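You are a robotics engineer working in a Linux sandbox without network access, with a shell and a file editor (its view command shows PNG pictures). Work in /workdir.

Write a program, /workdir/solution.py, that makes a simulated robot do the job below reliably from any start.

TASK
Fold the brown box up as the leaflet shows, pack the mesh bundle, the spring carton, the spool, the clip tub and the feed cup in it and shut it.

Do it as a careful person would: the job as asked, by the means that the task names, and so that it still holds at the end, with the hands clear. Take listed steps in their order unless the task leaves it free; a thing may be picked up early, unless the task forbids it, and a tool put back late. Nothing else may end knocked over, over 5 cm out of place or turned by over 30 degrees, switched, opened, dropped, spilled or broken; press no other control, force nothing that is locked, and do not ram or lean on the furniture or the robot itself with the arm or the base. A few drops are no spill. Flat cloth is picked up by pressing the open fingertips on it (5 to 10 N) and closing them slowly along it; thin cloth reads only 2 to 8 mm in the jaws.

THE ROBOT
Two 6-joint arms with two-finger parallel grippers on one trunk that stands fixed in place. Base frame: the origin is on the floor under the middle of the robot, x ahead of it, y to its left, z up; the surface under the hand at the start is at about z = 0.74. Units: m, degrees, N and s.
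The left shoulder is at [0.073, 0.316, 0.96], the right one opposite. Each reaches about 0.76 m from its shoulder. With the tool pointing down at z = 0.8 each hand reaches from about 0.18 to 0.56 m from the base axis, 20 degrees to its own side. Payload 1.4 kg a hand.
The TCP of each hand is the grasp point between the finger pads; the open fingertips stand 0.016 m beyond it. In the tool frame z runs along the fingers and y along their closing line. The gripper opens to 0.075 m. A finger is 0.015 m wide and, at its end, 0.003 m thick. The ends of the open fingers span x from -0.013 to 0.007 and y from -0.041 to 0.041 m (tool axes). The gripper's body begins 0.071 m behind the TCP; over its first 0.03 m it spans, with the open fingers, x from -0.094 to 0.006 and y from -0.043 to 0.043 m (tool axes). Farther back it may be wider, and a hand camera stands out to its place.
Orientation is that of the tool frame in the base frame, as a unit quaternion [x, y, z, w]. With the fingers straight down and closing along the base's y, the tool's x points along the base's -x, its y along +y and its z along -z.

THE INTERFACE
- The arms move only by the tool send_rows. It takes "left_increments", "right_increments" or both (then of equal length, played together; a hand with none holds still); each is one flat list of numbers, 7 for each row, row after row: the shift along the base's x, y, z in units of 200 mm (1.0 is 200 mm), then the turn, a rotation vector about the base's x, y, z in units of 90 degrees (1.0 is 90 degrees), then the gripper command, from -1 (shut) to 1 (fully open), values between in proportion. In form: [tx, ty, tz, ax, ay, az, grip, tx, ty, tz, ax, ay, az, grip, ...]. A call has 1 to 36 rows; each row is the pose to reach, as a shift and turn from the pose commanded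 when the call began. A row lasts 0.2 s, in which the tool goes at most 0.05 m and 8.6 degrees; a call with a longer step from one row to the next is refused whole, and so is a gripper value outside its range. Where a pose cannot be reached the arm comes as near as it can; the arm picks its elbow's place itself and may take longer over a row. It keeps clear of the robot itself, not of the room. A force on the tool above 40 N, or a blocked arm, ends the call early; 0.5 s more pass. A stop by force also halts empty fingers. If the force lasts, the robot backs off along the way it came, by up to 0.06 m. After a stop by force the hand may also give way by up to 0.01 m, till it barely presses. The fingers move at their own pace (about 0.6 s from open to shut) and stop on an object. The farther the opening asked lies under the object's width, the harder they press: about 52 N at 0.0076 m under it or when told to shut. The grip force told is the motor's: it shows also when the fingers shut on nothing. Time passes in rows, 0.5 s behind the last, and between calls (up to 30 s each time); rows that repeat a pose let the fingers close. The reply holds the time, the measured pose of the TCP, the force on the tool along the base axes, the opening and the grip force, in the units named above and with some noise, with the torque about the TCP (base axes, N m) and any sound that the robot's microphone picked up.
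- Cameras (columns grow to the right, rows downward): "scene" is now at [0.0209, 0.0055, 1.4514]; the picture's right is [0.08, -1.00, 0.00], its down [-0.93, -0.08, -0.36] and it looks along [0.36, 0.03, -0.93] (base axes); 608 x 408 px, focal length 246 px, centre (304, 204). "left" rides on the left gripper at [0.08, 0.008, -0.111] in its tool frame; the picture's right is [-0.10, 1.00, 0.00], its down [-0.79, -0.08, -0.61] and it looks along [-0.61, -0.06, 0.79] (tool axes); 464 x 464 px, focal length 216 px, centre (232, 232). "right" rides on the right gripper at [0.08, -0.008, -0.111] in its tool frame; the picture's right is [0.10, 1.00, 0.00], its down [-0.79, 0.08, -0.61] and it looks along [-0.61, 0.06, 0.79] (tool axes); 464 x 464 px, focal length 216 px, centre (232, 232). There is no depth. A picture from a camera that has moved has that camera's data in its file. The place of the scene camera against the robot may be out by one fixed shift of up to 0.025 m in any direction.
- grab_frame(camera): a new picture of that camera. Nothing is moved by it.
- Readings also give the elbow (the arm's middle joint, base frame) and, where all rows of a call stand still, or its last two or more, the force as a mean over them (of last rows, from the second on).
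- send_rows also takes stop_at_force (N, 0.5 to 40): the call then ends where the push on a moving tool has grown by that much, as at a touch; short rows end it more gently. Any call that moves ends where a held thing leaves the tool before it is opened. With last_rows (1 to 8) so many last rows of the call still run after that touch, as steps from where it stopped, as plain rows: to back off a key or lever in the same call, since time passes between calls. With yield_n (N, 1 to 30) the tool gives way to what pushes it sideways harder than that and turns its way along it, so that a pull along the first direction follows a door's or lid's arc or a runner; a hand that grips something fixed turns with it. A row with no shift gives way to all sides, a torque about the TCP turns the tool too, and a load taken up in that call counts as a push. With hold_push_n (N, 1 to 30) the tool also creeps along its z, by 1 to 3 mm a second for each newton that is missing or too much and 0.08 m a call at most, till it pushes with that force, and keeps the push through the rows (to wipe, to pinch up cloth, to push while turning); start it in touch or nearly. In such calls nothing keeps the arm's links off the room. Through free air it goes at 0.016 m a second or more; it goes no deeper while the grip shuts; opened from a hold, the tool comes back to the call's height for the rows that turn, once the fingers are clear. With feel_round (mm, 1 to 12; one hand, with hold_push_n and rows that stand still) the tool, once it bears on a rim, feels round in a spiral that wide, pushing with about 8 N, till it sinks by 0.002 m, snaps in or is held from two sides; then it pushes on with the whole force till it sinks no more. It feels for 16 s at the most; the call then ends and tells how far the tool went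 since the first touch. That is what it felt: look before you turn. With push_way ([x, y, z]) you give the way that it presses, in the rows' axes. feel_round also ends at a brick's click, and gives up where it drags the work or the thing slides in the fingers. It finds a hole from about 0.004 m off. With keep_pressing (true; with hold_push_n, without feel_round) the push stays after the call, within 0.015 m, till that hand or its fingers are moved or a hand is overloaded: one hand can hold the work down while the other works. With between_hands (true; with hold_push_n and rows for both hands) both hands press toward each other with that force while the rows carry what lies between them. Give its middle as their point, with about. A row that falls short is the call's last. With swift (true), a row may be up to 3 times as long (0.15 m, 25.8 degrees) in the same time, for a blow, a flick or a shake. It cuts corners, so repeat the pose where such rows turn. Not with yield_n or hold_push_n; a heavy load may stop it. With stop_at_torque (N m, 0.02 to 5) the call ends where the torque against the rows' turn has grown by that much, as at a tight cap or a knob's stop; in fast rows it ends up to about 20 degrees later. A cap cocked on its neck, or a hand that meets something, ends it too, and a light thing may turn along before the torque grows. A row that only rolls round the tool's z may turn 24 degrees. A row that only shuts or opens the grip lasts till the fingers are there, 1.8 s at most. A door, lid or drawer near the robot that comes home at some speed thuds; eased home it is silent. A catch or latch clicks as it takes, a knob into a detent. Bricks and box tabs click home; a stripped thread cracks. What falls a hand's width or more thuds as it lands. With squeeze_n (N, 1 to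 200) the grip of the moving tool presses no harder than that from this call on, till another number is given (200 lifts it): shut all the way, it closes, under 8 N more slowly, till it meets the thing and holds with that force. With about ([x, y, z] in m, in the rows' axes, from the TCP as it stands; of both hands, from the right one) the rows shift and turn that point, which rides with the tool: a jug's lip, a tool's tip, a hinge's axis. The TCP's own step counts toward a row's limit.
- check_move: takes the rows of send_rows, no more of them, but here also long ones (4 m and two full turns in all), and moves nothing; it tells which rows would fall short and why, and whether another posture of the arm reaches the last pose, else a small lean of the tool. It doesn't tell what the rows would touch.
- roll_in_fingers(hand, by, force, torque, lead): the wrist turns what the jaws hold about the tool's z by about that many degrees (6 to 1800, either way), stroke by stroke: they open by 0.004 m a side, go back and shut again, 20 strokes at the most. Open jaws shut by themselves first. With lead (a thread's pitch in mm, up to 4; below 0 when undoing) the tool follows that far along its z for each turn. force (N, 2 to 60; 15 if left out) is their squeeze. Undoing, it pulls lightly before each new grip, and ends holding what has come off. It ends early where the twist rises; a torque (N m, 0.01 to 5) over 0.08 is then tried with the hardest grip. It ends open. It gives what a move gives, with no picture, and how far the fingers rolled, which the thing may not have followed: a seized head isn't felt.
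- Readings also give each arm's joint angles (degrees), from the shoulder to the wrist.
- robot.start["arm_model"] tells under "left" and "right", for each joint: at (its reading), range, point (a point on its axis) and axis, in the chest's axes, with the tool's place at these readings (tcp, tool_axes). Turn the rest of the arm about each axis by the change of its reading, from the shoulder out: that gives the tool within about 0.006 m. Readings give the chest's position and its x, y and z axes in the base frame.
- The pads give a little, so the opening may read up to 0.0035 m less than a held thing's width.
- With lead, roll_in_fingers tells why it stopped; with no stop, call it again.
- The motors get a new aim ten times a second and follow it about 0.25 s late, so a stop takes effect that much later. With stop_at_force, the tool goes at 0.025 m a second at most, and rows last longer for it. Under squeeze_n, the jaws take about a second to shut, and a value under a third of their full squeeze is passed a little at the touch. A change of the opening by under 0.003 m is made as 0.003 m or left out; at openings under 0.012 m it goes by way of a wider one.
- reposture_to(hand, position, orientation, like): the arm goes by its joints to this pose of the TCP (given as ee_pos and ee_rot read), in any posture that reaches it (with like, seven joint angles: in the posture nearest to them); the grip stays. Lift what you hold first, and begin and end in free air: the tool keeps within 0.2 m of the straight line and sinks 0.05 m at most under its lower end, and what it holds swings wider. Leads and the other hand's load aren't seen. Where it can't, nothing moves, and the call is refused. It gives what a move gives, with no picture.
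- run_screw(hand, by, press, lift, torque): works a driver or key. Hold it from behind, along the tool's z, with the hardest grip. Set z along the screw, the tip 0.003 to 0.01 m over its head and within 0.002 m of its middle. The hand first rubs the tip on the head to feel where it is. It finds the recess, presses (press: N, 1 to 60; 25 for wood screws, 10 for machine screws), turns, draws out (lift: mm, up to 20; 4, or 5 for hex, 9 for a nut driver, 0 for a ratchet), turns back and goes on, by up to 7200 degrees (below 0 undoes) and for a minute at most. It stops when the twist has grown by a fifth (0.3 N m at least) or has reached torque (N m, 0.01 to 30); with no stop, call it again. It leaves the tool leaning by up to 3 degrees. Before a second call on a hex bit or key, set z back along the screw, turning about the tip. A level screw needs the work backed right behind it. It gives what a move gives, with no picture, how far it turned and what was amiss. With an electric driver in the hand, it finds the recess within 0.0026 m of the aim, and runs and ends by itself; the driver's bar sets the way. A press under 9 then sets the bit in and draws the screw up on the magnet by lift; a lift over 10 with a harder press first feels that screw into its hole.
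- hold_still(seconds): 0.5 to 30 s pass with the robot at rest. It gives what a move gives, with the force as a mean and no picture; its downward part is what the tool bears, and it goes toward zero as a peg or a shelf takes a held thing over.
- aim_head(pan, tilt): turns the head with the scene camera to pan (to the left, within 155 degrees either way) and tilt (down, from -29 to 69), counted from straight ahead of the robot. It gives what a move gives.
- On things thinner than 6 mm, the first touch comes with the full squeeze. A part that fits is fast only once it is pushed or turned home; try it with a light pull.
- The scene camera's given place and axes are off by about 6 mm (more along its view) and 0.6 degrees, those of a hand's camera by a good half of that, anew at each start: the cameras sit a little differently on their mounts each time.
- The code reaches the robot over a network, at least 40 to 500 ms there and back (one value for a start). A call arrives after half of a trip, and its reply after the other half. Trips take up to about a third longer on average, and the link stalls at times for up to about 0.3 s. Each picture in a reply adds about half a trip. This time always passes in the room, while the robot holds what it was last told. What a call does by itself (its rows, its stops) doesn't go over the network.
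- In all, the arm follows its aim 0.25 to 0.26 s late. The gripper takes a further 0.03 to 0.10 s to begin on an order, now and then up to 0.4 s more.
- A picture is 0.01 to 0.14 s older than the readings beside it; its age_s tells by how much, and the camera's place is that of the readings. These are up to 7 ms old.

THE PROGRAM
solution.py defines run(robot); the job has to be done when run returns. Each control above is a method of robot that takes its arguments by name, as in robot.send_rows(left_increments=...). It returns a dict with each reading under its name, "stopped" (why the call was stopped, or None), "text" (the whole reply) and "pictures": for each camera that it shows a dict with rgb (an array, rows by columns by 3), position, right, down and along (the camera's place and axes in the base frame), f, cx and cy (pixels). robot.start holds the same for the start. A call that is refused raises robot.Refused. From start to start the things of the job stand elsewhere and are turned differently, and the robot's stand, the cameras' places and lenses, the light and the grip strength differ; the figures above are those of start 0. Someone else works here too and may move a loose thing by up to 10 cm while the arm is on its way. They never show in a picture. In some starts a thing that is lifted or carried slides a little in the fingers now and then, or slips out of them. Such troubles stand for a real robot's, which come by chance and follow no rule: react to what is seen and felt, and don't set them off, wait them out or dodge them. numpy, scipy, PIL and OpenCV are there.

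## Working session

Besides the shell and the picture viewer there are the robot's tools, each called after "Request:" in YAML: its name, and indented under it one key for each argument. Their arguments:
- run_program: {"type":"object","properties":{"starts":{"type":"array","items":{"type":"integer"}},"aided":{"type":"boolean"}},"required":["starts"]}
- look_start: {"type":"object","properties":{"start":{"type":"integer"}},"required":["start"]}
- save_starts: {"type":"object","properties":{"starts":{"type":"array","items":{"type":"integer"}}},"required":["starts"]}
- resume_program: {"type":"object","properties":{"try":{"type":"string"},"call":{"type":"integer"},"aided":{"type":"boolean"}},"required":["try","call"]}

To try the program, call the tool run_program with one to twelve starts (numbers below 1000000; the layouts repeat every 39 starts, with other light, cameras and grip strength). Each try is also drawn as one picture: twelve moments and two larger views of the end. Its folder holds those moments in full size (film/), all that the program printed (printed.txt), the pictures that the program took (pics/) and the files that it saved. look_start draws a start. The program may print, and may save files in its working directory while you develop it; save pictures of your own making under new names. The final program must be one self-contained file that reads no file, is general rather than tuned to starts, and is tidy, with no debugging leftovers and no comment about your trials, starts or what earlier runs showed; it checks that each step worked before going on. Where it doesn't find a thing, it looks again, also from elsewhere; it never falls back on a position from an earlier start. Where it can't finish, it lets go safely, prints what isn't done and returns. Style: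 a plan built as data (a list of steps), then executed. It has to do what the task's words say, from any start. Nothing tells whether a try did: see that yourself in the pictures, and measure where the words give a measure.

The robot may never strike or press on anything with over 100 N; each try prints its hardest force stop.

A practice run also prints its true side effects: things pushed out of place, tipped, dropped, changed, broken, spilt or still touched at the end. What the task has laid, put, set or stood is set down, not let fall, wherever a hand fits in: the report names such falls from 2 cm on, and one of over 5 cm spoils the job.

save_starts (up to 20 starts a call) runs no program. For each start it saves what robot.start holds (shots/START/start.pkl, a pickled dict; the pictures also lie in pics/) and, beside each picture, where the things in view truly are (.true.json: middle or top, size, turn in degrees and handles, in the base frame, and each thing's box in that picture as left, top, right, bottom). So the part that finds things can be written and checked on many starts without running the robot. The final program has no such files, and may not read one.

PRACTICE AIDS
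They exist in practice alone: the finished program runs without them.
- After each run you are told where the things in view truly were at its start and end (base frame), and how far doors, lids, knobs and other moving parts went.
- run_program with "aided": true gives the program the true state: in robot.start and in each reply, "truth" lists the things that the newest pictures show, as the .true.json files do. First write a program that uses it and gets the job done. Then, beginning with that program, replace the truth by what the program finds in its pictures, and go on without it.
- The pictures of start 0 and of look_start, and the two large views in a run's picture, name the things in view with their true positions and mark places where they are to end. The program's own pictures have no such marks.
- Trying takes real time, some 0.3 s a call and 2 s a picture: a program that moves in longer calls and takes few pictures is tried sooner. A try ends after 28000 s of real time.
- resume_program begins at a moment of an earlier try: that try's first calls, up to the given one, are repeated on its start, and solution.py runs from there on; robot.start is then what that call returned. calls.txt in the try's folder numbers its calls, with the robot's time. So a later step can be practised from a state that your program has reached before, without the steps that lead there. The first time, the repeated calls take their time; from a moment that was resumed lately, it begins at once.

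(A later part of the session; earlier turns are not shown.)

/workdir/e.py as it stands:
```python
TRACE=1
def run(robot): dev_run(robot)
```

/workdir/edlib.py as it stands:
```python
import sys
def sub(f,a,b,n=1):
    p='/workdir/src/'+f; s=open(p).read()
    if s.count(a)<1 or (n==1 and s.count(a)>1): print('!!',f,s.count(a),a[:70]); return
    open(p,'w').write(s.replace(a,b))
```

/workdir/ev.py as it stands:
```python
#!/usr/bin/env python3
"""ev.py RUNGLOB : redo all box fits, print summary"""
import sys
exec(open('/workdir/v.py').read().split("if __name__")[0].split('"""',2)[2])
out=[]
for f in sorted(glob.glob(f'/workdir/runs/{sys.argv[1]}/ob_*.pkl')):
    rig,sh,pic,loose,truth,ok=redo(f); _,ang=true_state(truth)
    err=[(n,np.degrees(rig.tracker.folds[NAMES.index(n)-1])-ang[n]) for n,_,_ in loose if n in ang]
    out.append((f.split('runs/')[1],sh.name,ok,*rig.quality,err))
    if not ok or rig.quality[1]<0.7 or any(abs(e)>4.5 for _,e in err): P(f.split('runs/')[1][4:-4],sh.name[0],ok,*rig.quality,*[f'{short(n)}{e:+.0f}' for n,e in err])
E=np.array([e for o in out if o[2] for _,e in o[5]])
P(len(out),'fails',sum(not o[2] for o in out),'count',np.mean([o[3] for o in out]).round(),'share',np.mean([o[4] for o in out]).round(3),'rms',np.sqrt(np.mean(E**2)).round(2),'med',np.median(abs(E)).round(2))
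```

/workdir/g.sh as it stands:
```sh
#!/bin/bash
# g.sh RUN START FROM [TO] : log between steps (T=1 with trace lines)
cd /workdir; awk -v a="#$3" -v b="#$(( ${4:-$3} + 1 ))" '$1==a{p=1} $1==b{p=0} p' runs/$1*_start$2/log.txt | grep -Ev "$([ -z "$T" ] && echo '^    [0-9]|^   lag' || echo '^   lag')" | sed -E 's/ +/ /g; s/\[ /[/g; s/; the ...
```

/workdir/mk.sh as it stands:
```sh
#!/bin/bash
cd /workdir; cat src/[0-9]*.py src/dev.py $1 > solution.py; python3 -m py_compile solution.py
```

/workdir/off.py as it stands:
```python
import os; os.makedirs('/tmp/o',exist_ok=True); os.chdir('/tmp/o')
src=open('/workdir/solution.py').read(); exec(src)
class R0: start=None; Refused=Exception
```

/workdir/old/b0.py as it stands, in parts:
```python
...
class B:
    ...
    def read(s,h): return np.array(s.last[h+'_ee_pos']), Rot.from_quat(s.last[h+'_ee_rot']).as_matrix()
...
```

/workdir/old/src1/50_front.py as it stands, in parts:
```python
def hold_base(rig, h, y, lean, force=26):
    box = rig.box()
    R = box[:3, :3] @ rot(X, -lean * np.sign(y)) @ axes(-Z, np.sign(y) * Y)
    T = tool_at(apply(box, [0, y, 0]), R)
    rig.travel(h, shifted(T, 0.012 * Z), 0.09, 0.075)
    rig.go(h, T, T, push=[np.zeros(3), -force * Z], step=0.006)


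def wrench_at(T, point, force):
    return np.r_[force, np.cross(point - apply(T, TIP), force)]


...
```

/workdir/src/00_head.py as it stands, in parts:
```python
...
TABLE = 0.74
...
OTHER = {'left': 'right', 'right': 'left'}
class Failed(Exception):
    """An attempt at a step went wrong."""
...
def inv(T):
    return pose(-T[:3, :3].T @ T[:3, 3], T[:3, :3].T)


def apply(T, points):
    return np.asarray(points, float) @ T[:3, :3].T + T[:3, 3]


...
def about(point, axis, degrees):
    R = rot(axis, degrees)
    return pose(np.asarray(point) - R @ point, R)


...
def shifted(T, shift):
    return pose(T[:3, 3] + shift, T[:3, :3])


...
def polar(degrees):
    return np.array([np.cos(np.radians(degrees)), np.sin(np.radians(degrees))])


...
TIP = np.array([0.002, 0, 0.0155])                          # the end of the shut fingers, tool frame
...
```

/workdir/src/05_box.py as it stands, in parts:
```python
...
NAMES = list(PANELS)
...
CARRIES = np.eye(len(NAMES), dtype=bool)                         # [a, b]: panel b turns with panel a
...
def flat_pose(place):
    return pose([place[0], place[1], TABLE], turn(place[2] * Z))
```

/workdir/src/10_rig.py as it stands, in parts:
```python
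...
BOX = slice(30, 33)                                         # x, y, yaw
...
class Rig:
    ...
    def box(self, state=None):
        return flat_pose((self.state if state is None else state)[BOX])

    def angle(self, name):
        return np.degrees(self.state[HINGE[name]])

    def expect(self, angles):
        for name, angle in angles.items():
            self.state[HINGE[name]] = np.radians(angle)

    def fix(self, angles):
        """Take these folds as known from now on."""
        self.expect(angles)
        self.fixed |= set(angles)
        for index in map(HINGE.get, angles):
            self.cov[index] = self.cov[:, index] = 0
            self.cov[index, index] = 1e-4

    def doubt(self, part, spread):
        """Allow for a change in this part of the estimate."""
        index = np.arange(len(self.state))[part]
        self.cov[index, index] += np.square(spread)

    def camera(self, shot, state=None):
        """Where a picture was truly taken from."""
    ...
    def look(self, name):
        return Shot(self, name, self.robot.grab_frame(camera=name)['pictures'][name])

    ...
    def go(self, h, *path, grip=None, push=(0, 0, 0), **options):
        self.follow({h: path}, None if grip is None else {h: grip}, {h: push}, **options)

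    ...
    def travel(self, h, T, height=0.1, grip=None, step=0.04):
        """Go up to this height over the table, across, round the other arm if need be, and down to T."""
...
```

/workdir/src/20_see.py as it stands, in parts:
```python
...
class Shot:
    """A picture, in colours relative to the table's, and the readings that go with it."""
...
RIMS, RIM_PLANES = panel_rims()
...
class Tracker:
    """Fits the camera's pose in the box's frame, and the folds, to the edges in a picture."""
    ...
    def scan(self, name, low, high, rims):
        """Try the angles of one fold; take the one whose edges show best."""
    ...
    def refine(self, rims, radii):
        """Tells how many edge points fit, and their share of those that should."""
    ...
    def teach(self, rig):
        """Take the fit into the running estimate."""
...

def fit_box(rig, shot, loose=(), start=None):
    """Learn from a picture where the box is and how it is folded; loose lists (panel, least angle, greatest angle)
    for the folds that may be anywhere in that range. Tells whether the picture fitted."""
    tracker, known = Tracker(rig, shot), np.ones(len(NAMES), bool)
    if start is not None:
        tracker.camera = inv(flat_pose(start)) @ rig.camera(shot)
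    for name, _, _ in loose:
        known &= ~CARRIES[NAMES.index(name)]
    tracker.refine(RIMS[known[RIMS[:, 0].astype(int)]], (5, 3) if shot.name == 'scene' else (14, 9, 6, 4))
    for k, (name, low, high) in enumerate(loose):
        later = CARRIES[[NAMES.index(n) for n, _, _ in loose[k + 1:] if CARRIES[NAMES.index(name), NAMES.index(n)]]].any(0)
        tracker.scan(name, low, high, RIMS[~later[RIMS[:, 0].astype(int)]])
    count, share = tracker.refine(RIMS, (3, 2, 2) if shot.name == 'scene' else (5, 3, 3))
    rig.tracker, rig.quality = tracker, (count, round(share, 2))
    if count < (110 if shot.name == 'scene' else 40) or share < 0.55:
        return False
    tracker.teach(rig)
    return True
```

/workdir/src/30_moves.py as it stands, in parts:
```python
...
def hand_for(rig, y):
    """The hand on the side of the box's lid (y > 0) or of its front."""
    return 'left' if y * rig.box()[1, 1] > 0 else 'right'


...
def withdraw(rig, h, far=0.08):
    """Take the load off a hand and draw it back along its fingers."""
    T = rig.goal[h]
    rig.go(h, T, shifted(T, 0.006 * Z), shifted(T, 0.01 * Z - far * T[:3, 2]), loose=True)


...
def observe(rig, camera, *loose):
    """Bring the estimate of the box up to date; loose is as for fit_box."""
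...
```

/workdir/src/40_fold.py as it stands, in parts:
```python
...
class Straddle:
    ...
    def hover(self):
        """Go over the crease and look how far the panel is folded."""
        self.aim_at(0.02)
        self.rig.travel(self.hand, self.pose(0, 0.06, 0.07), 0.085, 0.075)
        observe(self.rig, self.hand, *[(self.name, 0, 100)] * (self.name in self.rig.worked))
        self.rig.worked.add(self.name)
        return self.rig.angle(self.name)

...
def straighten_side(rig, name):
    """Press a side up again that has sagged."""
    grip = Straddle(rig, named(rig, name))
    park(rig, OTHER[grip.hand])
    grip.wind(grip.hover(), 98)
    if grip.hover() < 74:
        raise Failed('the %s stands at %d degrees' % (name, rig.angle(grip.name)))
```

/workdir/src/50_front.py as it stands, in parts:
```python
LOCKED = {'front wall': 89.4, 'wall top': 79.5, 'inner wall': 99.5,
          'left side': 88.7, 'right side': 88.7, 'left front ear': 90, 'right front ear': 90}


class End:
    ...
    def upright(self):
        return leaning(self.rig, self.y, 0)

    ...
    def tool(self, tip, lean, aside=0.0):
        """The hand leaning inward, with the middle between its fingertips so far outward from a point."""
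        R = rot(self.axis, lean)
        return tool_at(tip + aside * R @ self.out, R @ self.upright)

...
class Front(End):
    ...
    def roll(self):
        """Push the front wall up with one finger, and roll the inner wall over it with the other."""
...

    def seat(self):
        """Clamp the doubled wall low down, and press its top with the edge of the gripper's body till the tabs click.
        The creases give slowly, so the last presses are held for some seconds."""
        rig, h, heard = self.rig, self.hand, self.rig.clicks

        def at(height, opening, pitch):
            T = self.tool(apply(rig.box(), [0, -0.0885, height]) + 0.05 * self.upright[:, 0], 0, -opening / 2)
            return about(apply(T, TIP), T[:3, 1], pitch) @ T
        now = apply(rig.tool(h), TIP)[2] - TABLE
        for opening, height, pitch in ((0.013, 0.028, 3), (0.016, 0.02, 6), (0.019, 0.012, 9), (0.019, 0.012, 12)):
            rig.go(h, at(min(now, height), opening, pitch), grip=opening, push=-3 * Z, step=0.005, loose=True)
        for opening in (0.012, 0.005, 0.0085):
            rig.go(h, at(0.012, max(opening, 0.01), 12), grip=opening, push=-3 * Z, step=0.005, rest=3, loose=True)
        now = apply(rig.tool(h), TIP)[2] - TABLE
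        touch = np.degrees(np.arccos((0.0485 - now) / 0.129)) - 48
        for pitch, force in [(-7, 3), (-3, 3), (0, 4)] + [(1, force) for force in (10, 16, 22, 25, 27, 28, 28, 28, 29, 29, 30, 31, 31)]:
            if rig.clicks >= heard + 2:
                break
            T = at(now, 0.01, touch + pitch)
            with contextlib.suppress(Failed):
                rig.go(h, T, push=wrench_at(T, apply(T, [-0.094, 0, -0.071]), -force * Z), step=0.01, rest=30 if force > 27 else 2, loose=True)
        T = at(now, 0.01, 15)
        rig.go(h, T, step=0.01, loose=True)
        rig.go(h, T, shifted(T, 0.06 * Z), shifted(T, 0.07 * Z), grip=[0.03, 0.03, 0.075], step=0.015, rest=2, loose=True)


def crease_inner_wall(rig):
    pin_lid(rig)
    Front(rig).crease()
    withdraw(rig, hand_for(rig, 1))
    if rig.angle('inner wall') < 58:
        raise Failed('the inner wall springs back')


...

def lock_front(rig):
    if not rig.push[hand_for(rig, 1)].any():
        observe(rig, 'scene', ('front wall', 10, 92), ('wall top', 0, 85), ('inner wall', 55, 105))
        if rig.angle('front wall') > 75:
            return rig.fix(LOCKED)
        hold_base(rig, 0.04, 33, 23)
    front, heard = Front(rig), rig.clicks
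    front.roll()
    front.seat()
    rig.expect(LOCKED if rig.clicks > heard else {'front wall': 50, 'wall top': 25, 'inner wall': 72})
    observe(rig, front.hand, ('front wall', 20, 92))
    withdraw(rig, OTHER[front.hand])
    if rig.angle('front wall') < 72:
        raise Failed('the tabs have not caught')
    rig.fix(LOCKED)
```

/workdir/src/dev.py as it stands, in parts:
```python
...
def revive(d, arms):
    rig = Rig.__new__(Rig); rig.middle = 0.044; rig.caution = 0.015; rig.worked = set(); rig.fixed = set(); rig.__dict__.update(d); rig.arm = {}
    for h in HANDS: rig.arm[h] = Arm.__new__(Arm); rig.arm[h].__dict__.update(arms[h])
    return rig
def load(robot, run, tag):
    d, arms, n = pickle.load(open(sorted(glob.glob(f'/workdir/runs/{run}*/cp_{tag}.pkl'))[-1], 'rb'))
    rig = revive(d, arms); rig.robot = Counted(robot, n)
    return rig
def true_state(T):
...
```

View /workdir/pics/m.png

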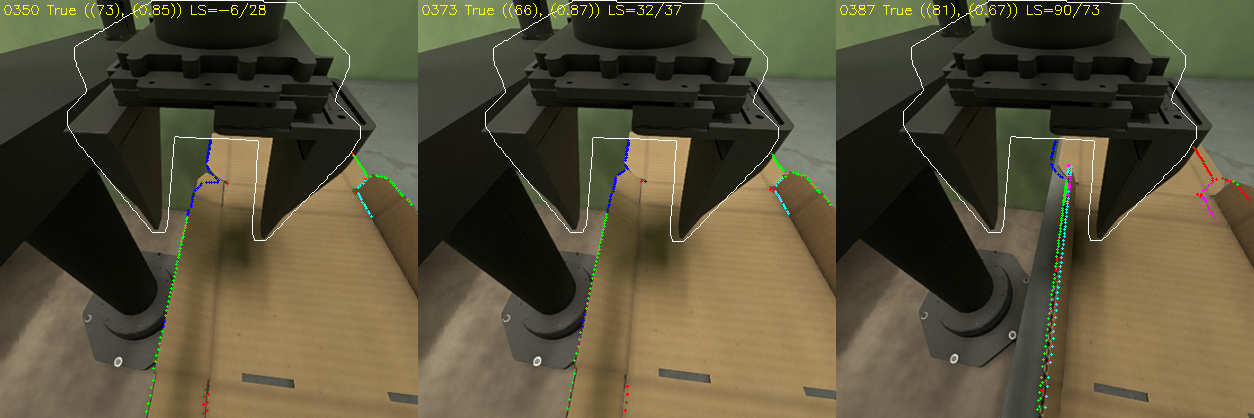

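```bash
cd /workdir; sed -n 1,25p v.py | cut -c1-200; python3 - <<'E'
exec(open('/workdir/edlib.py').read())
s=open('/workdir/src/20_see.py').read()
a=s.index('def fit_box(')
s=s[:a]+'''def track(rig, shot, loose, start):
    """Fit the box from this place on. Tells how many edge points fit, their share, and the tracker."""
    tracker, known = Tracker(rig, shot), np.ones(len(NAMES), bool)
    tracker.camera = inv(flat_pose(start)) @ rig.camera(shot)
    for name, _, _ in loose:
        known &= ~CARRIES[NAMES.index(name)]
    tracker.refine(RIMS[known[RIMS[:, 0].astype(int)]], (5, 3) if shot.name == 'scene' else (14, 9, 6, 4))
    for k, (name, low, high) in enumerate(loose):
        later = CARRIES[[NAMES.index(n) for n, _, _ in loose[k + 1:] if CARRIES[NAMES.index(name), NAMES.index(n)]]].any(0)
        tracker.scan(name, low, high, RIMS[~later[RIMS[:, 0].astype(int)]])
    return *tracker.refine(RIMS, (3, 2, 2) if shot.name == 'scene' else (5, 3, 3)), tracker


def fit_box(rig, shot, loose=(), start=None):
    """Learn from a picture where the box is and how it is folded; loose lists (panel, least angle, greatest angle)
    for the folds that may be anywhere in that range. Tells whether the picture fitted."""
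    count, share, tracker = track(rig, shot, loose, rig.state[BOX] if start is None else start)
    if share < 0.8 and start is None:
        cov = rig.cov.copy()
        rig.doubt(BOX, [0.012, 0.012, 0.03])
        slid = max((track(rig, shot, loose, rig.state[BOX] + np.r_[0.014 * polar(way), 0]) for way in range(0, 360, 90)), key=lambda fit: fit[0] * fit[1])
        if slid[0] * slid[1] > 1.25 * count * share:
            count, share, tracker = slid
        else:
            rig.cov = cov
    rig.tracker, rig.quality = tracker, (count, round(share, 2))
    if count < (110 if shot.name == 'scene' else 40) or share < 0.55:
        return False
    tracker.teach(rig)
    return True
'''
open('/workdir/src/20_see.py','w').write(s)
E
./ev.py '124*' > /tmp/ev0.txt; ./mk.sh e.py; time ./ev.py '124*' > /tmp/ev1.txt; diff /tmp/ev0.txt /tmp/ev1.txt | grep '^[<>]' | cut -c1-150; awk '/[A-Z][+-][0-9][0-9]|False/' /tmp/ev1.txt
```

```text
#!/usr/bin/env python3
"""v.py RUN cols scale n... : redo fits of dumped pictures and draw them"""
import sys
exec(open('/workdir/off.py').read())
import builtins; P=builtins.print
def redo(f):
    d,arms,name,pic,loose,start,truth=pickle.load(open(f,'rb')); rig=revive(d,arms); rig.__dict__.setdefault('reply',{h+'_grip_width':rig.grip[h] for h in HANDS}); sh=Shot(rig,name,pic)
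    ok=_fit(rig,sh,loose,start); return rig,sh,pic,loose,truth,ok
def draw(f,sc):
    rig,sh,pic,loose,truth,ok=redo(f); t=rig.tracker; _,ang=true_state(truth)
    im=cv2.resize(pic['rgb'][...,::-1],None,fx=sc,fy=sc,interpolation=cv2.INTER_CUBIC)
    cv2.drawContours(im,cv2.findContours(cv2.resize(sh.own,None,fx=sc,fy=sc).astype('u1'),cv2.RETR_LIST,cv2.CHAIN_APPROX_SIMPLE)[0],-1,(255,255,255),1)
    if hasattr(t,'last'):
        panel,pix,bare,fits,free,near=t.last
        for p,b,g,fr,n in zip(pix,bare,fits,free,near):
            cv2.circle(im,tuple(np.round((p+.5)*sc-.5).astype(int)),1,(0,255,0) if g else (255,255,0) if n and not b else (255,0,255) if not b else (0,0,255) if fr else (255,0,0),-1)
    if sh.name!='scene': im=im[::-1,::-1].copy()
    txt=f"{f[-8:-4]} {ok} {rig.quality} "+' '.join(f"{short(n)}={np.degrees(t.folds[NAMES.index(n)-1]):.0f}/{ang.get(n,-99):.0f}" for n,_,_ in loose)
    cv2.putText(im,txt.replace('np.int64','').replace('np.float64',''),(3,14),0,0.45,(0,255,255),1); return im
if __name__=='__main__':
    run=sorted(glob.glob(f'/workdir/runs/{sys.argv[1]}*'))[-1]; cols=int(sys.argv[2]); sc=float(sys.argv[3])
    ims=[draw(f'{run}/ob_{int(n):04d}.pkl',sc) for n in sys.argv[4:]]
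    H=max(i.shape[0] for i in ims);W=max(i.shape[1] for i in ims)
    o=np.zeros((H*(-(-len(ims)//cols)),W*min(cols,len(ims)),3),np.uint8)
    for k,i in enumerate(ims): o[H*(k//cols):H*(k//cols)+i.shape[0],W*(k%cols):W*(k%cols)+i.shape[1]]=i
< start1/ob_0439 l True 120 0.79 FW-19
< start10/ob_0268 l False 29 0.56 RS-12
> start10/ob_0268 l True 40 0.93 RS-32
< start18/ob_0430 l False 91 0.54
< start20/ob_0219 l False 0 0.0 LS-6
< start31/ob_0387 r True 81 0.67 LS+16
< start31/ob_0428 r True 68 0.65 LFE-9
< start31/ob_0452 r True 165 0.65 IW-2
> start31/ob_0412 r True 88 0.9 LFE-13
< start4/ob_0732 l True 121 0.72 FL+6
> start4/ob_0732 l True 126 0.89 FL+8
< start6/ob_0729 r True 113 0.66
< 818 fails 6 count 157.0 share 0.908 rms 6.93 med 1.39
> 818 fails 3 count 157.0 share 0.912 rms 7.0 med 1.38
start1/ob_0448 s True 390 0.89 FW-50 WT+78 IW-4
start10/ob_0268 l True 40 0.93 RS-32
start10/ob_0269 l False 36 0.9 RS+33
start18/ob_0519 s True 405 0.9 FW-54 WT+78 IW-4
start20/ob_0505 l True 131 0.81 FW-10
start31/ob_0350 r True 73 0.85 LS-34
start31/ob_0412 r True 88 0.9 LFE-13
start4/ob_0764 l False 124 0.45
start4/ob_0765 l False 132 0.47
real	2m2.830s
user	2m1.292s
sys	0m0.856s
```

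```bash
cd /workdir; T=1 ./g.sh 124 1 19 | cut -c1-130 | awk '/PRINT/{print; exit} NR>22' | head -60
```

```text
 397 H22 l [51.1 -89.1 33 ] [50.8 -56.5 58.8] g 41.6 0 -38 F [-3 -3 -1] IW=81
 398 H22 l [50.5 -88.6 33.4] [50.3 -57.2 53.9] g 37.6 0 -33 F [-2 -2 0] RFE=89 WT=4 IW=88
 399 H23 l [50 -88.2 33.3] [49.9 -57.4 49.4] g 34.7 0 -28 F [0 -2 1] IW=95
 400 H22 l [50 -88.3 33.3] [50.2 -57.9 45.7] g 32.8 0 -22 F [3 -2 1] IW=101 FW=90
 401 H22 l [49.8 -89.6 34.9] [49.9 -58.1 44.3] g 32.8 0 -17 F [-1 -2 2] RFE=91 WT=6
 402 H22 l [49.6 -88.1 36.5] [49.6 -59.4 41.9] g 29.2 3 -11 F [-1 -1 5] IW=106
 403 H21 l [49.5 -87.6 37.3] [49.5 -60.4 39.5] g 27.3 7 -5 F [1 -3 13] WT=8 IW=109
 404 H22 l [49.2 -88.2 36.7] [49.2 -62 38.1] g 26.2 12 -3 F [2 -1 16] IW=112
 405 H22 l [49.4 -88.3 34.6] [49.5 -63.3 35.7] g 25.0 15 -3 F [1 0 19] WT=10 IW=116 RS=82 LS=82
 406 H22 l [49.3 -88.2 32.8] [49.4 -65.1 33.8] g 23.1 20 -3 F [0 0 21] WT=12 IW=120
 407 H23 l [49.6 -88.3 32.2] [49.7 -67.7 33 ] g 20.6 20 -2 F [2 0 24] WT=16 IW=122 RS=84 LS=84
 408 H23 l [49.5 -88.3 31 ] [49.6 -70.9 31.7] g 17.4 23 -2 F [1 1 24] WT=22 IW=124
 409 H22 l [49.7 -87.1 30.8] [49.8 -74.9 31.2] g 12.2 31 -2 F [2 0 12] WT=37 RS=86 LS=86
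 410 H23 l [49.9 -87.1 30.6] [49.9 -77 31 ] g 10.1 32 -2 F [3 0 8] WT=46
 411 H22 l [49.9 -86.9 30.1] [49.9 -78.5 30.3] g 8.4 59 -2 F [0 1 10] WT=52
 412 H24 l [50 -88 25.8] [50 -75.4 25.9] g 12.6 9 0 F [4 -2 2] WT=45
 413 H22 l [49.6 -88.4 23.8] [49.6 -72.4 23.7] g 16.0 2 0 F [3 -2 5] WT=42 IW=121 LFE=90
 414 H23 l [50.5 -88 15.3] [50.5 -68.7 15.2] g 19.3 2 0 F [4 -2 5] WT=40
 415 H22 l [51 -87.7 14.3] [51.2 -68.6 14.2] g 19.1 2 1 F [3 1 4] IW=122
 ! 416 ['row 4 (left hand): LEFT', [0, 4]] 
 417 H1 r [44.1 45.1 -3.7] [-30.2 44.4 -5 ] g 74.3 0 1 F [3 2 24] WT=52
 418 H25 l [51 -87.9 14.2] [51 -76.6 14.2] g 11.3 5 0 F [4 0 4]
 419 H25 l [50.7 -87.4 13.9] [50.7 -79 13.9] g 8.4 44 0 F [1 2 4] WT=57
 420 H25 l [51.5 -87.4 14.3] [51.5 -79.2 14.2] g 8.2 46 0 F [1 0 0]
 421 H25 l [52.5 -87.5 15.1] [52.5 -79.1 15 ] g 8.4 46 0 F [6 0 4]
 422 H25 l [51.7 -88.5 15.5] [51.7 -80.1 15.5] g 8.4 46 0 F [11 0 4] WT=58
 423 B400,143,177.3 H22 l [42.3 -93.8 16.4] [42.7 -85.4 16.4] g 8.4 46 0 F [13 -3 7] IW=120
 424 H23 l [40.7 -94.8 16.9] [41.2 -86.4 16.8] g 8.4 46 1 F [16 -3 14]
 425 H23 l [40.7 -95.2 15.9] [41.2 -86.8 15.8] g 8.4 46 1 F [15 -4 20]
 426 B402,144,176.8 H22 l [40.5 -95.2 15.1] [41 -86.8 15 ] g 8.4 47 1 F [13 -2 26]
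 427 H22 l [41.8 -95.7 11.7] [42.3 -87.3 11.6] g 8.4 47 1 F [12 -3 28] WT=60
 428 H22 l [41.8 -95.7 11.2] [42.3 -87.3 11.1] g 8.4 46 1 F [13 -2 29]
 429 H22 l [40.9 -95.9 10.5] [41.4 -87.5 10.4] g 8.4 47 1 F [10 -2 30] IW=118 WT=61
 430 B404,144,176.7 H22 l [40.5 -95.8 10.1] [41 -87.4 10 ] g 8.4 47 1 F [9 -2 29]
 431 H22 l [40.5 -95.8 10.1] [41 -87.4 10 ] g 8.4 47 1 F [8 -2 28] WT=62
 432 H22 l [40.8 -95.9 9.8] [41.3 -87.5 9.7] g 8.4 46 1 F [8 -1 29]
 433 H22 l [41 -96 9.6] [41.6 -87.6 9.5] g 8.4 46 1 F [8 -1 30]
 434 H22 l [41 -96 9.6] [41.6 -87.6 9.5] g 8.4 47 1 F [6 -1 31] WT=62
 435 H22 l [40.7 -96 9.2] [41.3 -87.6 9.1] g 8.4 47 1 F [10 -1 32] WT=63
 436 H22 l [40.6 -96 9.2] [41.2 -87.6 9.1] g 8.4 47 1 F [8 -2 32] IW=117
 437 B402,145,178.2 H22 l [41.5 -95.3 14.1] [41.8 -86.9 13.9] g 8.4 47 1 F [-6 -1 0] IW=118 WT=61
 438 H21 l [49.3 -124.7 81.7] [49.3 -49.7 80.5] g 75.0 0 1 F [0 0 -2] RFE=82 IW=72 WT=36 FW=52 RS=82 LS=80
 439 l 120 0.79 (395 138 179) e[-7 -7 0.6] FW=34/52 WT=25/36 RS=89/82 RBE=-0/-10
 440 r [40.3 86.9 69.2] [-34.2 83.6 68.5] g 74.5 0 0 F [-3 -4 -1]
 PRINT the inner wall over and lock its tabs: the tabs have not caught
```

```bash
cd /workdir; for s in 18 20 7 19 10 14; do echo == $s; T=1 ./g.sh 124 $s 19 | awk '/PRINT/{exit} /g 1[89]\./{f=1} f' | grep -E " g [89]\.|click" | sed -E 's/\] \[[^]]*\] g/] g/; s/roll //' | cut -c1-100 | awk 'NR>2' | head -14; done
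```

```text
== 18
 490 H29 l [49 -86.9 10.7] g 8.5 30 0 F [-1 1 2] IW=122 WT=58
 491 H29 l [48.9 -87.3 9.8] g 8.6 44 0 F [2 -1 3]
 492 H29 l [49.8 -87 10.1] g 8.4 43 0 F [4 -1 3]
 493 H28 l [49.9 -87.3 10.6] g 8.4 43 0 F [4 -1 5]
 494 B379,140,180.0 H26 l [44.4 -91.1 11.8] g 8.4 42 1 F [12 -2 8] IW=120 WT=60
 495 B380,141,179.8 H27 l [42.5 -91.8 12.2] g 8.4 42 1 F [11 -4 14]
 496 H26 l [42.7 -92.2 11.8] g 8.4 42 1 F [12 -2 20] WT=60 RS=88 LS=88
 497 H26 l [42.5 -92.5 10.6] g 8.4 43 1 F [11 -1 24] WT=61
 498 H26 l [44.2 -92.9 7.8] g 8.4 43 1 F [10 0 26] IW=118 WT=61
 499 B381,141,179.6 H26 l [44.1 -92.9 7 ] g 8.4 43 1 F [11 -1 28] WT=62
 500 H26 l [42.7 -92.8 6 ] g 8.4 43 1 F [11 -2 29] IW=116 WT=63
 501 B384,141,179.6 H26 l [41.7 -92.8 5.4] g 8.4 43 1 F [9 -1 28] WT=64
 502 H25 l [41.6 -93.1 5.4] g 8.4 43 1 F [8 -2 28]
 503 H26 l [42.2 -93.3 5 ] g 8.4 43 1 F [6 -1 29] WT=65
== 20
 487 H24 l [50.3 -89 10.6] g 8.3 40 0 F [3 0 3]
 488 H25 l [49.9 -89.5 11 ] g 8.5 40 0 F [9 -1 5]
 489 B392,136,175.0 H25 l [41.7 -94.5 12.1] g 8.5 40 0 F [13 -3 8] WT=60
 490 B393,136,174.3 H25 l [40.3 -95.3 11.6] g 8.5 40 0 F [14 -4 13]
 491 H24 l [39.7 -95.6 10.9] g 8.5 41 1 F [14 -4 22] IW=119 WT=60
 492 H23 l [39.6 -95.9 10 ] g 8.5 41 1 F [13 -4 26] WT=61
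 493 B395,136,174.0 H24 l [40.2 -96.1 7.9] g 8.5 40 1 F [10 -3 27] WT=62
 494 H25 l [41.3 -96.4 6.4] g 8.5 41 1 F [10 -1 28] IW=117 WT=62
 495 H23 l [39.7 -96.2 4.9] g 8.6 40 1 F [11 -2 29] IW=115 WT=65
 496 B397,136,174.0 H24 l [39.3 -96.1 4.3] g 8.5 40 1 F [9 -2 29] IW=112 WT=68
 497 H24 l [39.3 -96.1 4.3] g 8.5 41 1 F [9 -2 29]
 498 H24 l [40 -96.2 3.8] g 8.5 41 1 F [7 -2 30] WT=68
 499 H23 l [40 -96.2 3.8] g 8.5 41 1 F [8 -3 29]
 500 H23 l [40.2 -96.3 3.8] g 8.5 40 1 F [5 -1 30] WT=69
== 7
== 19
 509 H26 r [-49.5 -79.5 10.7] g 8.8 17 0 F [2 1 2]
 510 H26 r [-50.8 -79.8 11.6] g 8.8 16 0 F [-3 0 4] IW=120
 511 H25 r [-51 -79.8 12 ] g 8.8 16 0 F [-3 0 4] WT=59
 512 B347,-124,2.2 H24 r [-47.5 -82.1 12.2] g 8.8 16 -1 F [-13 -3 8] WT=60
 513 B348,-125,3.0 H24 r [-45.4 -83.8 12.3] g 8.8 15 -1 F [-14 -4 16] IW=117 WT=62
 514 H24 r [-45.4 -84.3 11.8] g 9.0 16 -1 F [-13 -3 21] IW=111 WT=70 LS=88 RS=88
 515 H24 r [-45.3 -84.3 11.2] g 9.0 16 -1 F [-8 -2 26] IW=107 WT=74
 516 H24 r [-46.6 -84.7 9.7] g 9.0 17 -1 F [-7 -2 28] IW=103 WT=77
 517 H25 r [-47.2 -84.6 8.3] g 9.2 17 -1 F [-6 -1 28] IW=101 WT=79
 ! 518 ['heard: click, click'] | None
 518 H25 r [-47.4 -84.6 8.1] g 9.2 17 -1 F [-5 -1 28]
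 519 H25 r [-44.1 -83.8 10.5] g 9.0 16 -1 F [5 -2 1]
== 10
 463 H25 l [50.7 -87.6 12.6] g 9.2 7 0 F [3 0 2]
 464 B412,141,181.0 H25 l [50.6 -87.8 14.1] g 9.0 6 0 F [7 0 4] WT=60
 465 H24 l [51.2 -88.5 20.7] g 9.0 7 0 F [8 -1 9] WT=60
 466 H25 l [51.6 -88.8 22 ] g 9.0 6 0 F [8 0 15] IW=117 WT=62
 467 H26 l [51.6 -89 21.5] g 9.0 7 0 F [5 0 20] IW=113 WT=67
 ! 468 ['heard: click, click'] | None
 468 H25 l [52.4 -89.6 20.3] g 9.5 8 0 F [1 0 24] WT=80 IW=100 RS=89 LS=89
 469 H25 l [53.2 -89.5 11.2] g 9.2 8 0 F [-4 1 -1]
== 14
 485 H25 l [49.4 -87.9 15.3] g 9.6 9 0 F [0 0 3] IW=121
 486 H24 l [50.7 -87.7 15.6] g 9.3 7 0 F [3 -1 4]
 487 H24 l [50.7 -88 16.1] g 9.2 7 0 F [6 -1 4] WT=59
 488 H25 l [50.9 -88.6 21.9] g 9.1 6 0 F [9 0 7] IW=119 RS=88 LS=88
 489 H25 l [51.7 -88.6 24 ] g 9.0 5 1 F [8 -1 13] WT=61
 490 H24 l [52 -88.9 23.4] g 9.1 6 0 F [5 -1 19] WT=65 IW=115
 491 H26 l [53 -89.4 22 ] g 9.3 7 0 F [1 1 24] WT=75 IW=105
 ! 492 ['heard: click, click'] | None
 492 H25 l [53.5 -89.7 21 ] g 9.3 7 0 F [4 0 27] WT=80 IW=100
 493 H26 l [52.7 -89 9.8] g 9.3 7 0 F [-4 0 -4] WT=81
```

```bash
cd /workdir; python3 - <<'E'
exec(open('/workdir/edlib.py').read())
sub('50_front.py', """        for opening in (0.012, 0.005, 0.0085):
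            rig.go(h, at(0.012, max(opening, 0.01), 12), grip=opening, push=-3 * Z, step=0.005, rest=3, loose=True)
""", """        for opening, squeeze in ((0.012, 200), (0.005, 200), (0.005, 8)):
            rig.go(h, at(0.012, max(opening, 0.01), 12), grip=opening, push=-3 * Z, step=0.005, rest=3, loose=True, squeeze_n=squeeze)
""")
sub('50_front.py', "grip=[0.03, 0.03, 0.075], step=0.015, rest=2, loose=True)", "grip=[0.03, 0.03, 0.075], step=0.015, rest=2, loose=True, squeeze_n=200)")
sub('40_fold.py', "if grip.hover() < 74:", "if grip.hover() < 68:")
E
printf "TRACE=1\ndef run(robot): dev_run(robot, 19, 19, '124_start1/')\nTRIES=1\n" > e.py; sed -i "s#runs/{run}\*/cp_#runs/{run}/cp_#" src/dev.py; sed -i "s#124_start1/#124_start1#" e.py; ./mk.sh e.py
```

```text
(no output)
```

Request:
resume_program:
  try: "124_start1"
  call: 375
  aided: true

```text
start 1: the program ran to its end; ended at 863 s after 75 calls; force stops 1, the hardest at 40 N; side effects: none; picture: runs/125_start1/film.png
truly, at the start (base frame, m): brown box middle [0.415, 0.15, 0.741], turned 178.0 degrees; mesh bundle middle [0.348, 0.585, 0.75], turned -149.0 degrees; brown box inside top [0.415, 0.148, 0.743], turned 178.0 degrees; spring carton middle [0.326, -0.288, 0.753], turned 168.0 degrees; spool middle [0.384, 0.412, 0.752], turned 147.0 degrees; clip tub middle [0.543, 0.544, 0.754], turned -57.0 degrees; feed cup middle [0.507, -0.275, 0.755], turned 118.0 degrees; brown box right front ear middle [0.305, 0.263, 0.741], turned to -0.0 degrees (shut 90.0, open 0.0); brown box inner wall middle [0.419, 0.307, 0.741], turned to 0.0 degrees (shut 90.0, open 0.0); brown box wall top middle [0.419, 0.283, 0.741], turned to -0.0 degrees (shut 90.0, open 0.0);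 brown box lid flap middle [0.406, -0.16, 0.741], turned to 0.0 degrees (shut 90.0, open 0.0); brown box front wall middle [0.418, 0.258, 0.741], turned to -0.0 degrees (shut 90.0, open 0.0); brown box right side middle [0.302, 0.153, 0.741], turned to 0.0 degrees (shut 90.0, open 0.0); brown box right lid wing middle [0.306, -0.062, 0.741], turned to 0.0 degrees (shut 90.0, open 0.0); brown box left front ear middle [0.531, 0.257, 0.741], turned to -0.0 degrees (shut 90.0, open 0.0); brown box lid middle [0.409, -0.062, 0.741], turned to 0.0 degrees (shut 90.0, open 0.0)
truly, at the end (base frame, m): brown box middle [0.402, 0.142, 0.741], turned 178.0 degrees; mesh bundle middle [0.348, 0.585, 0.75], turned -149.0 degrees; brown box inside top [0.401, 0.141, 0.743], turned 178.0 degrees; spring carton middle [0.418, -0.344, 0.753], turned 180.0 degrees; spool middle [0.384, 0.412, 0.752], turned 147.0 degrees; clip tub middle [0.464, 0.417, 0.754], turned 33.0 degrees; feed cup middle [0.336, -0.344, 0.755], turned 117.0 degrees; brown box wall top middle [0.405, 0.226, 0.786], turned to 71.3 degrees (shut 90.0, open 0.0); brown box front wall middle [0.405, 0.229, 0.763], turned to 89.7 degrees (shut 90.0, open 0.0); brown box inner wall middle [0.405, 0.222, 0.766], turned to 107.3 degrees (shut 90.0, open 0.0); brown box right side middle [0.309, 0.146, 0.763], turned to 88.2 degrees (shut 90.0, open 0.0); brown box lid flap middle [0.388, -0.167, 0.742], turned to 0.1 degrees (shut 90.0, open 0.0); brown box right lid wing middle [0.289, -0.067, 0.742], turned to 0.2 degrees (shut 90.0, open 0.0)
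truly, parts that move: brown box right front ear turns from 90 (shut) to 0 (open) degrees: -0 at the start, -32.5 to 155.8 on the way, 89.6 at the end; brown box inner wall turns from 90 (shut) to 0 (open) degrees: 0 at the start, 0 to 130.5 on the way, 107.3 at the end; brown box wall top turns from 90 (shut) to 0 (open) degrees: -0 at the start, -1.2 to 75.6 on the way, 71.3 at the end; brown box lid flap turns from 90 (shut) to 0 (open) degrees: 0 at the start, 0 to 0.1 on the way, 0.1 at the end; brown box front wall turns from 90 (shut) to 0 (open) degrees: -0 at the start, -0.6 to 90.7 on the way, 89.7 at the end; brown box right side turns from 90 (shut) to 0 (open) degrees: 0 at the start, 0 to 148 on the way, 88.2 at the end; brown box right lid wing turns from 90 (shut) to 0 (open) degrees: 0 at the start, 0 to 0.2 on the way, 0.2 at the end; brown box left front ear turns from 90 (shut) to 0 (open) degrees: -0 at the start, -14.2 to 160.1 on the way, 89.6 at the end
```

```bash
cd /workdir; T=1 ./g.sh 125 1 19 | awk '/g 1[89]\./{f=1} f' | sed -E 's/\] \[[^]]*\] g/] g/; s/roll //' | cut -c1-100 | tail -26
```

```text
 426 H24 l [50.1 -87.8 10.4] g 8.4 36 0 F [7 0 7]
 427 B400,143,177.7 H23 l [40.6 -93.3 10.9] g 8.4 36 1 F [14 -3 8] WT=60
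 428 B401,143,177.1 H22 l [39.7 -94 11.3] g 8.6 36 1 F [15 -4 17] IW=119 WT=60
 429 H22 l [39.3 -94.3 10.7] g 8.6 37 1 F [12 -3 21] WT=61
 430 H22 l [39.7 -94.5 9.1] g 8.6 36 1 F [12 -3 25] WT=62
 431 H22 l [40.9 -95.3 6.9] g 8.6 37 1 F [12 -3 27] IW=117 WT=63
 432 H22 l [41.1 -95.4 6.3] g 8.6 36 1 F [13 -3 30] WT=64
 433 B402,143,177.1 H22 l [41.2 -95.4 5.3] g 8.6 37 1 F [8 -2 29] IW=112 WT=68 RS=88 LS=88
 434 H22 l [41.3 -95.4 5.1] g 8.6 37 1 F [8 -2 29]
 435 H22 l [41.6 -95.5 4.8] g 8.6 37 1 F [7 -2 29] WT=69
 436 H23 l [40.9 -95.5 4.8] g 8.6 37 1 F [10 -3 30] IW=107 WT=73
 437 H22 l [41.1 -95.6 4.7] g 8.6 37 1 F [8 -2 30] WT=74
 438 H21 l [41.2 -95.6 4.6] g 8.6 37 1 F [6 -1 31] IW=106 WT=75
 439 H23 l [41.2 -95.6 4.5] g 8.6 37 1 F [6 -1 32]
 440 H22 l [41.2 -95.6 4.5] g 8.6 37 1 F [5 -1 32] WT=76
 441 H23 l [37 -94.2 9 ] g 8.6 37 1 F [-6 -1 2] IW=107 WT=73
 442 H22 l [47.8 -125.1 76.6] g 75.0 0 1 F [-1 0 -2] WT=72
 443 l 193 0.87 (399 134 178) e[-4 -10 0.8] FW=70/90 WT=23/72 IW=71/107 RFE=82/90 RBE=0/-10 LS=84/88
 444 B402,142,177.8 r [44.7 83.9 68.1] g 74.5 0 1 F [-3 -4 0]
 PRINT the inner wall over and lock its tabs: the tabs have not caught
 445 l [62.1 -130.1 82.9] g 75.0 0 1 F [-3 -1 -3]
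 447 l [170.3 -262.3 315.7] g 75.0 0 0 F [-2 -1 1]
 448 r [45.9 85.6 74.8] g 74.5 0 1 F [2 2 -2]
 450 r [143.2 466.9 316 ] g 74.5 0 0 F [-2 -1 2]
 PRINT Not done: the inner wall over and lock its tabs
#end @450 t863 pics 1
```

```bash
cd /workdir; for d in runs/12[34]_*; do echo -n "$(basename $d): "; awk '/^#/{s=$1} /click/{n=gsub(/click/,"click"); printf "%s:%d ", s, n}' $d/log.txt; echo; done; grep -h "heard" runs/12[34]_*/log.txt | sed -E 's/.*heard/heard/' | cut -c1-50 | sort | uniq -c
```

```text
123_start13: #19:2 
123_start21: #19:2 
123_start36: #19:2 
123_start4: #19:2 
123_start6: #19:2 
123_start7: #19:2 
124_start1: #19:2 
124_start10: #19:2 
124_start14: #19:2 
124_start18: #19:2 
124_start19: #19:2 
124_start20: #19:2 
124_start31: 
124_start4: #19:2 
124_start6: #19:2 
124_start7: #19:2 
     15 heard: click, click'] | None
```

```bash
cd /workdir; cat > t1.py <<'E'
import sys
exec(open('/workdir/v.py').read().split("if __name__")[0].split('"""',2)[2])
for f in sorted(glob.glob('/workdir/runs/1[12][0-9]_*/ob_*.pkl')):
    d,arms,name,pic,loose,start,truth=pickle.load(open(f,'rb'))
    if name=='scene' or [l[:3] for l in loose]!=[('front wall',20,92)]: continue
    out=[]
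    for angles,lo in (({'front wall':45,'wall top':20,'inner wall':71},[('front wall',10,70)]),(LOCKED,[])):
        rig=revive(pickle.loads(pickle.dumps(d)),arms); sh=Shot(rig,name,pic); rig.expect(angles)
        c,s,t=track(rig,sh,lo,rig.state[BOX]); out.append((int(c),round(s,2),int(np.degrees(t.folds[0]))))
    _,ang=true_state(truth); P(f.split('runs/')[1],out,[round(ang.get(k,-1)) for k in ('front wall','wall top','inner wall')])
E
python3 t1.py | sed 's/np.float64//g'
```

```text
114_start17/ob_0486.pkl [(95, (0.48), 46), (168, (0.89), 84)] [89, 79, 100]
114_start28/ob_0469.pkl [(57, (0.4), 48), (129, (0.91), 83)] [89, 78, 101]
114_start4/ob_0499.pkl [(92, (0.51), 47), (164, (0.95), 85)] [90, 78, 100]
115_start10/ob_0478.pkl [(65, (0.42), 40), (139, (0.93), 84)] [89, 80, 99]
115_start14/ob_0501.pkl [(67, (0.43), 47), (138, (0.95), 84)] [89, 79, 100]
115_start18/ob_0559.pkl [(88, (0.45), 42), (123, (0.84), 83)] [89, 79, 100]
115_start22/ob_0598.pkl [(55, (0.33), 41), (162, (0.88), 83)] [90, 78, 101]
115_start33/ob_0659.pkl [(70, (0.5), 49), (137, (0.93), 84)] [89, 87, 92]
115_start6/ob_0471.pkl [(93, (0.48), 49), (129, (0.87), 84)] [90, 78, 101]
117_start0/ob_0438.pkl [(101, (0.51), 46), (172, (0.95), 83)] [89, 79, 100]
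117_start13/ob_0580.pkl [(95, (0.87), 26), (72, (0.48), 84)] [52, 35, 74]
117_start13/ob_0648.pkl [(53, (0.34), 47), (122, (0.84), 84)] [89, 87, 92]
117_start31/ob_0573.pkl [(56, (0.36), 45), (161, (0.9), 84)] [89, 87, 92]
117_start35/ob_0593.pkl [(115, (0.89), 36), (75, (0.48), 85)] [52, 34, 72]
117_start35/ob_0656.pkl [(50, (0.32), 48), (123, (0.82), 84)] [89, 79, 100]
117_start6/ob_0642.pkl [(87, (0.45), 47), (162, (0.9), 85)] [90, 78, 101]
117_start7/ob_0496.pkl [(75, (0.85), 34), (72, (0.47), 85)] [52, 35, 72]
117_start7/ob_0562.pkl [(51, (0.32), 48), (121, (0.82), 84)] [90, 78, 101]
120_start35/ob_0591.pkl [(88, (0.46), 46), (166, (0.94), 84)] [89, 83, 96]
121_start35/ob_0594.pkl [(133, (0.88), 35), (103, (0.54), 83)] [52, 38, 72]
122_start35/ob_0591.pkl [(48, (0.29), 47), (129, (0.84), 84)] [90, 78, 101]
123_start13/ob_0647.pkl [(58, (0.34), 43), (157, (0.9), 84)] [89, 80, 99]
123_start21/ob_0559.pkl [(54, (0.34), 41), (125, (0.84), 84)] [90, 78, 101]
123_start36/ob_0583.pkl [(90, (0.56), 49), (149, (0.86), 83)] [90, 78, 101]
123_start4/ob_0537.pkl [(90, (0.46), 46), (168, (0.91), 85)] [89, 79, 100]
123_start6/ob_0511.pkl [(55, (0.32), 42), (136, (0.9), 84)] [90, 78, 101]
123_start7/ob_0609.pkl [(50, (0.31), 47), (126, (0.84), 85)] [90, 78, 101]
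124_start1/ob_0439.pkl [(120, (0.77), 34), (59, (0.39), 91)] [52, 36, 72]
124_start1/ob_0511.pkl [(47, (0.3), 49), (124, (0.83), 84)] [89, 79, 100]
124_start10/ob_0471.pkl [(97, (0.46), 45), (170, (0.87), 84)] [89, 79, 100]
124_start14/ob_0495.pkl [(65, (0.43), 47), (143, (0.97), 83)] [89, 79, 100]
124_start18/ob_0510.pkl [(146, (0.88), 36), (71, (0.44), 91)] [52, 37, 72]
124_start18/ob_0580.pkl [(95, (0.46), 45), (172, (0.91), 83)] [90, 78, 101]
124_start19/ob_0521.pkl [(55, (0.34), 48), (131, (0.89), 84)] [90, 78, 101]
124_start20/ob_0505.pkl [(131, (0.78), 30), (57, (0.46), 92)] [52, 39, 72]
124_start20/ob_0568.pkl [(55, (0.34), 46), (164, (0.91), 84)] [90, 78, 101]
124_start4/ob_0478.pkl [(53, (0.34), 47), (159, (0.89), 85)] [89, 79, 100]
124_start6/ob_0471.pkl [(63, (0.37), 43), (172, (0.89), 84)] [90, 78, 101]
124_start7/ob_0509.pkl [(61, (0.37), 48), (134, (0.87), 84)] [90, 78, 100]
125_start1/ob_0443.pkl [(83, (0.44), 49), (120, (0.82), 85)] [90, 72, 107]
```

```bash
cd /workdir; python3 - <<'E'
exec(open('/workdir/edlib.py').read())
s=open('/workdir/src/50_front.py').read()
a=s.index('    def seat(self):'); b=s.index('def crease_inner_wall')
s=s[:a]+'''    def astride(self, height, opening, pitch):
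        """The hand over the standing front wall, with its outer finger on the wall's face."""
        T = self.tool(apply(self.rig.box(), [0, -0.0885, height]) + 0.05 * self.upright[:, 0], 0, -opening / 2)
        return about(apply(T, TIP), T[:3, 1], pitch) @ T

    def seat(self):
        """Clamp the doubled wall low down, ease the grip, and press the wall's top with the edge of the gripper's body
        till the tabs click. The creases give slowly, so the last presses are held for some seconds."""
        rig, h = self.rig, self.hand
        now = apply(rig.tool(h), TIP)[2] - TABLE
        for opening, height, pitch in ((0.013, 0.028, 3), (0.016, 0.02, 6), (0.019, 0.012, 9), (0.019, 0.012, 12)):
            rig.go(h, self.astride(min(now, height), opening, pitch), grip=opening, push=-3 * Z, step=0.005, loose=True)
        for opening in (0.012, 0.005, 0.013, 0.0085):
            rig.go(h, self.astride(0.012, 0.01, 12), grip=opening, push=-3 * Z, step=0.005, rest=4, loose=True)
        now = apply(rig.tool(h), TIP)[2] - TABLE
        touch = np.degrees(np.arccos((0.0485 - now) / 0.129)) - 48
        for pitch, force in [(-7, 3), (-3, 3), (0, 4)] + [(1, force) for force in (10, 16, 22, 25, 27, 28, 28, 28, 29, 29, 30, 31, 31)]:
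            if rig.clicks >= 2:
                break
            T = self.astride(now, 0.01, touch + pitch)
            with contextlib.suppress(Failed):
                rig.go(h, T, push=wrench_at(T, apply(T, [-0.094, 0, -0.071]), -force * Z), step=0.01, rest=30 if force > 27 else 2, loose=True)
        T = self.astride(now, 0.01, 15)
        rig.go(h, T, step=0.01, loose=True)
        rig.go(h, T, shifted(T, 0.06 * Z), grip=0.03, step=0.015, rest=0, loose=True)

    def stands(self):
        """Look from above whether the wall stands doubled or has sprung back."""
        rig, h, shares = self.rig, self.hand, []
        rig.travel(h, self.astride(0.082, 0.01, 15), 0.08, 0.075)
        shot = rig.look(h)
        rig.doubt(BOX, [0.004, 0.004, 0.02])
        for angles, loose in ((LOCKED, ()), (SPRUNG, [('front wall', 10, 70)])):
            rig.expect(angles)
            shares.append(track(rig, shot, loose, rig.state[BOX])[1])
        if shares[0] > shares[1]:
            rig.expect(LOCKED)
        else:
            rig.clicks = 0
        observe(rig, h, ('front wall', 10, 92))
        return rig.angle('front wall') > 72


'''+s[b:s.index('def lock_front')]+'''def lock_front(rig):
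    """The tabs must click; a wall that stands without is pressed once more."""
    front, again = Front(rig), not rig.push[hand_for(rig, 1)].any()
    if again:
        hold_base(rig, 0.04, 33, 23)
    standing = again and front.stands()
    if standing:
        rig.go(front.hand, *[shifted(front.astride(z, 0.03, 0), 0.01 * front.out) for z in (0.065, 0.03)], grip=0.03, step=0.012)
    else:
        front.roll()
    front.seat()
    locked = front.stands() and (standing or rig.clicks >= 2)
    withdraw(rig, OTHER[front.hand])
    if not locked:
        raise Failed('the tabs have not caught')
    rig.fix(LOCKED)
'''
s=s.replace("""'right front ear': 90}
""","""'right front ear': 90}
SPRUNG = {'front wall': 45, 'wall top': 28, 'inner wall': 72}
""")
open('/workdir/src/50_front.py','w').write(s)
E
printf "TRACE=1\ndef run(robot): dev_run(robot, 19, 19, '124_start1')\nTRIES=2\n_l=lock_front\ndef lf(rig):\n    _l(rig)\n    if not hasattr(rig,'twice'):\n        rig.twice=1; rig.clicks=0; raise Failed('test')\nPLAN[19]=('lock',lf)\n" > e.py; ./mk.sh e.py
```

```text
(no output)
```

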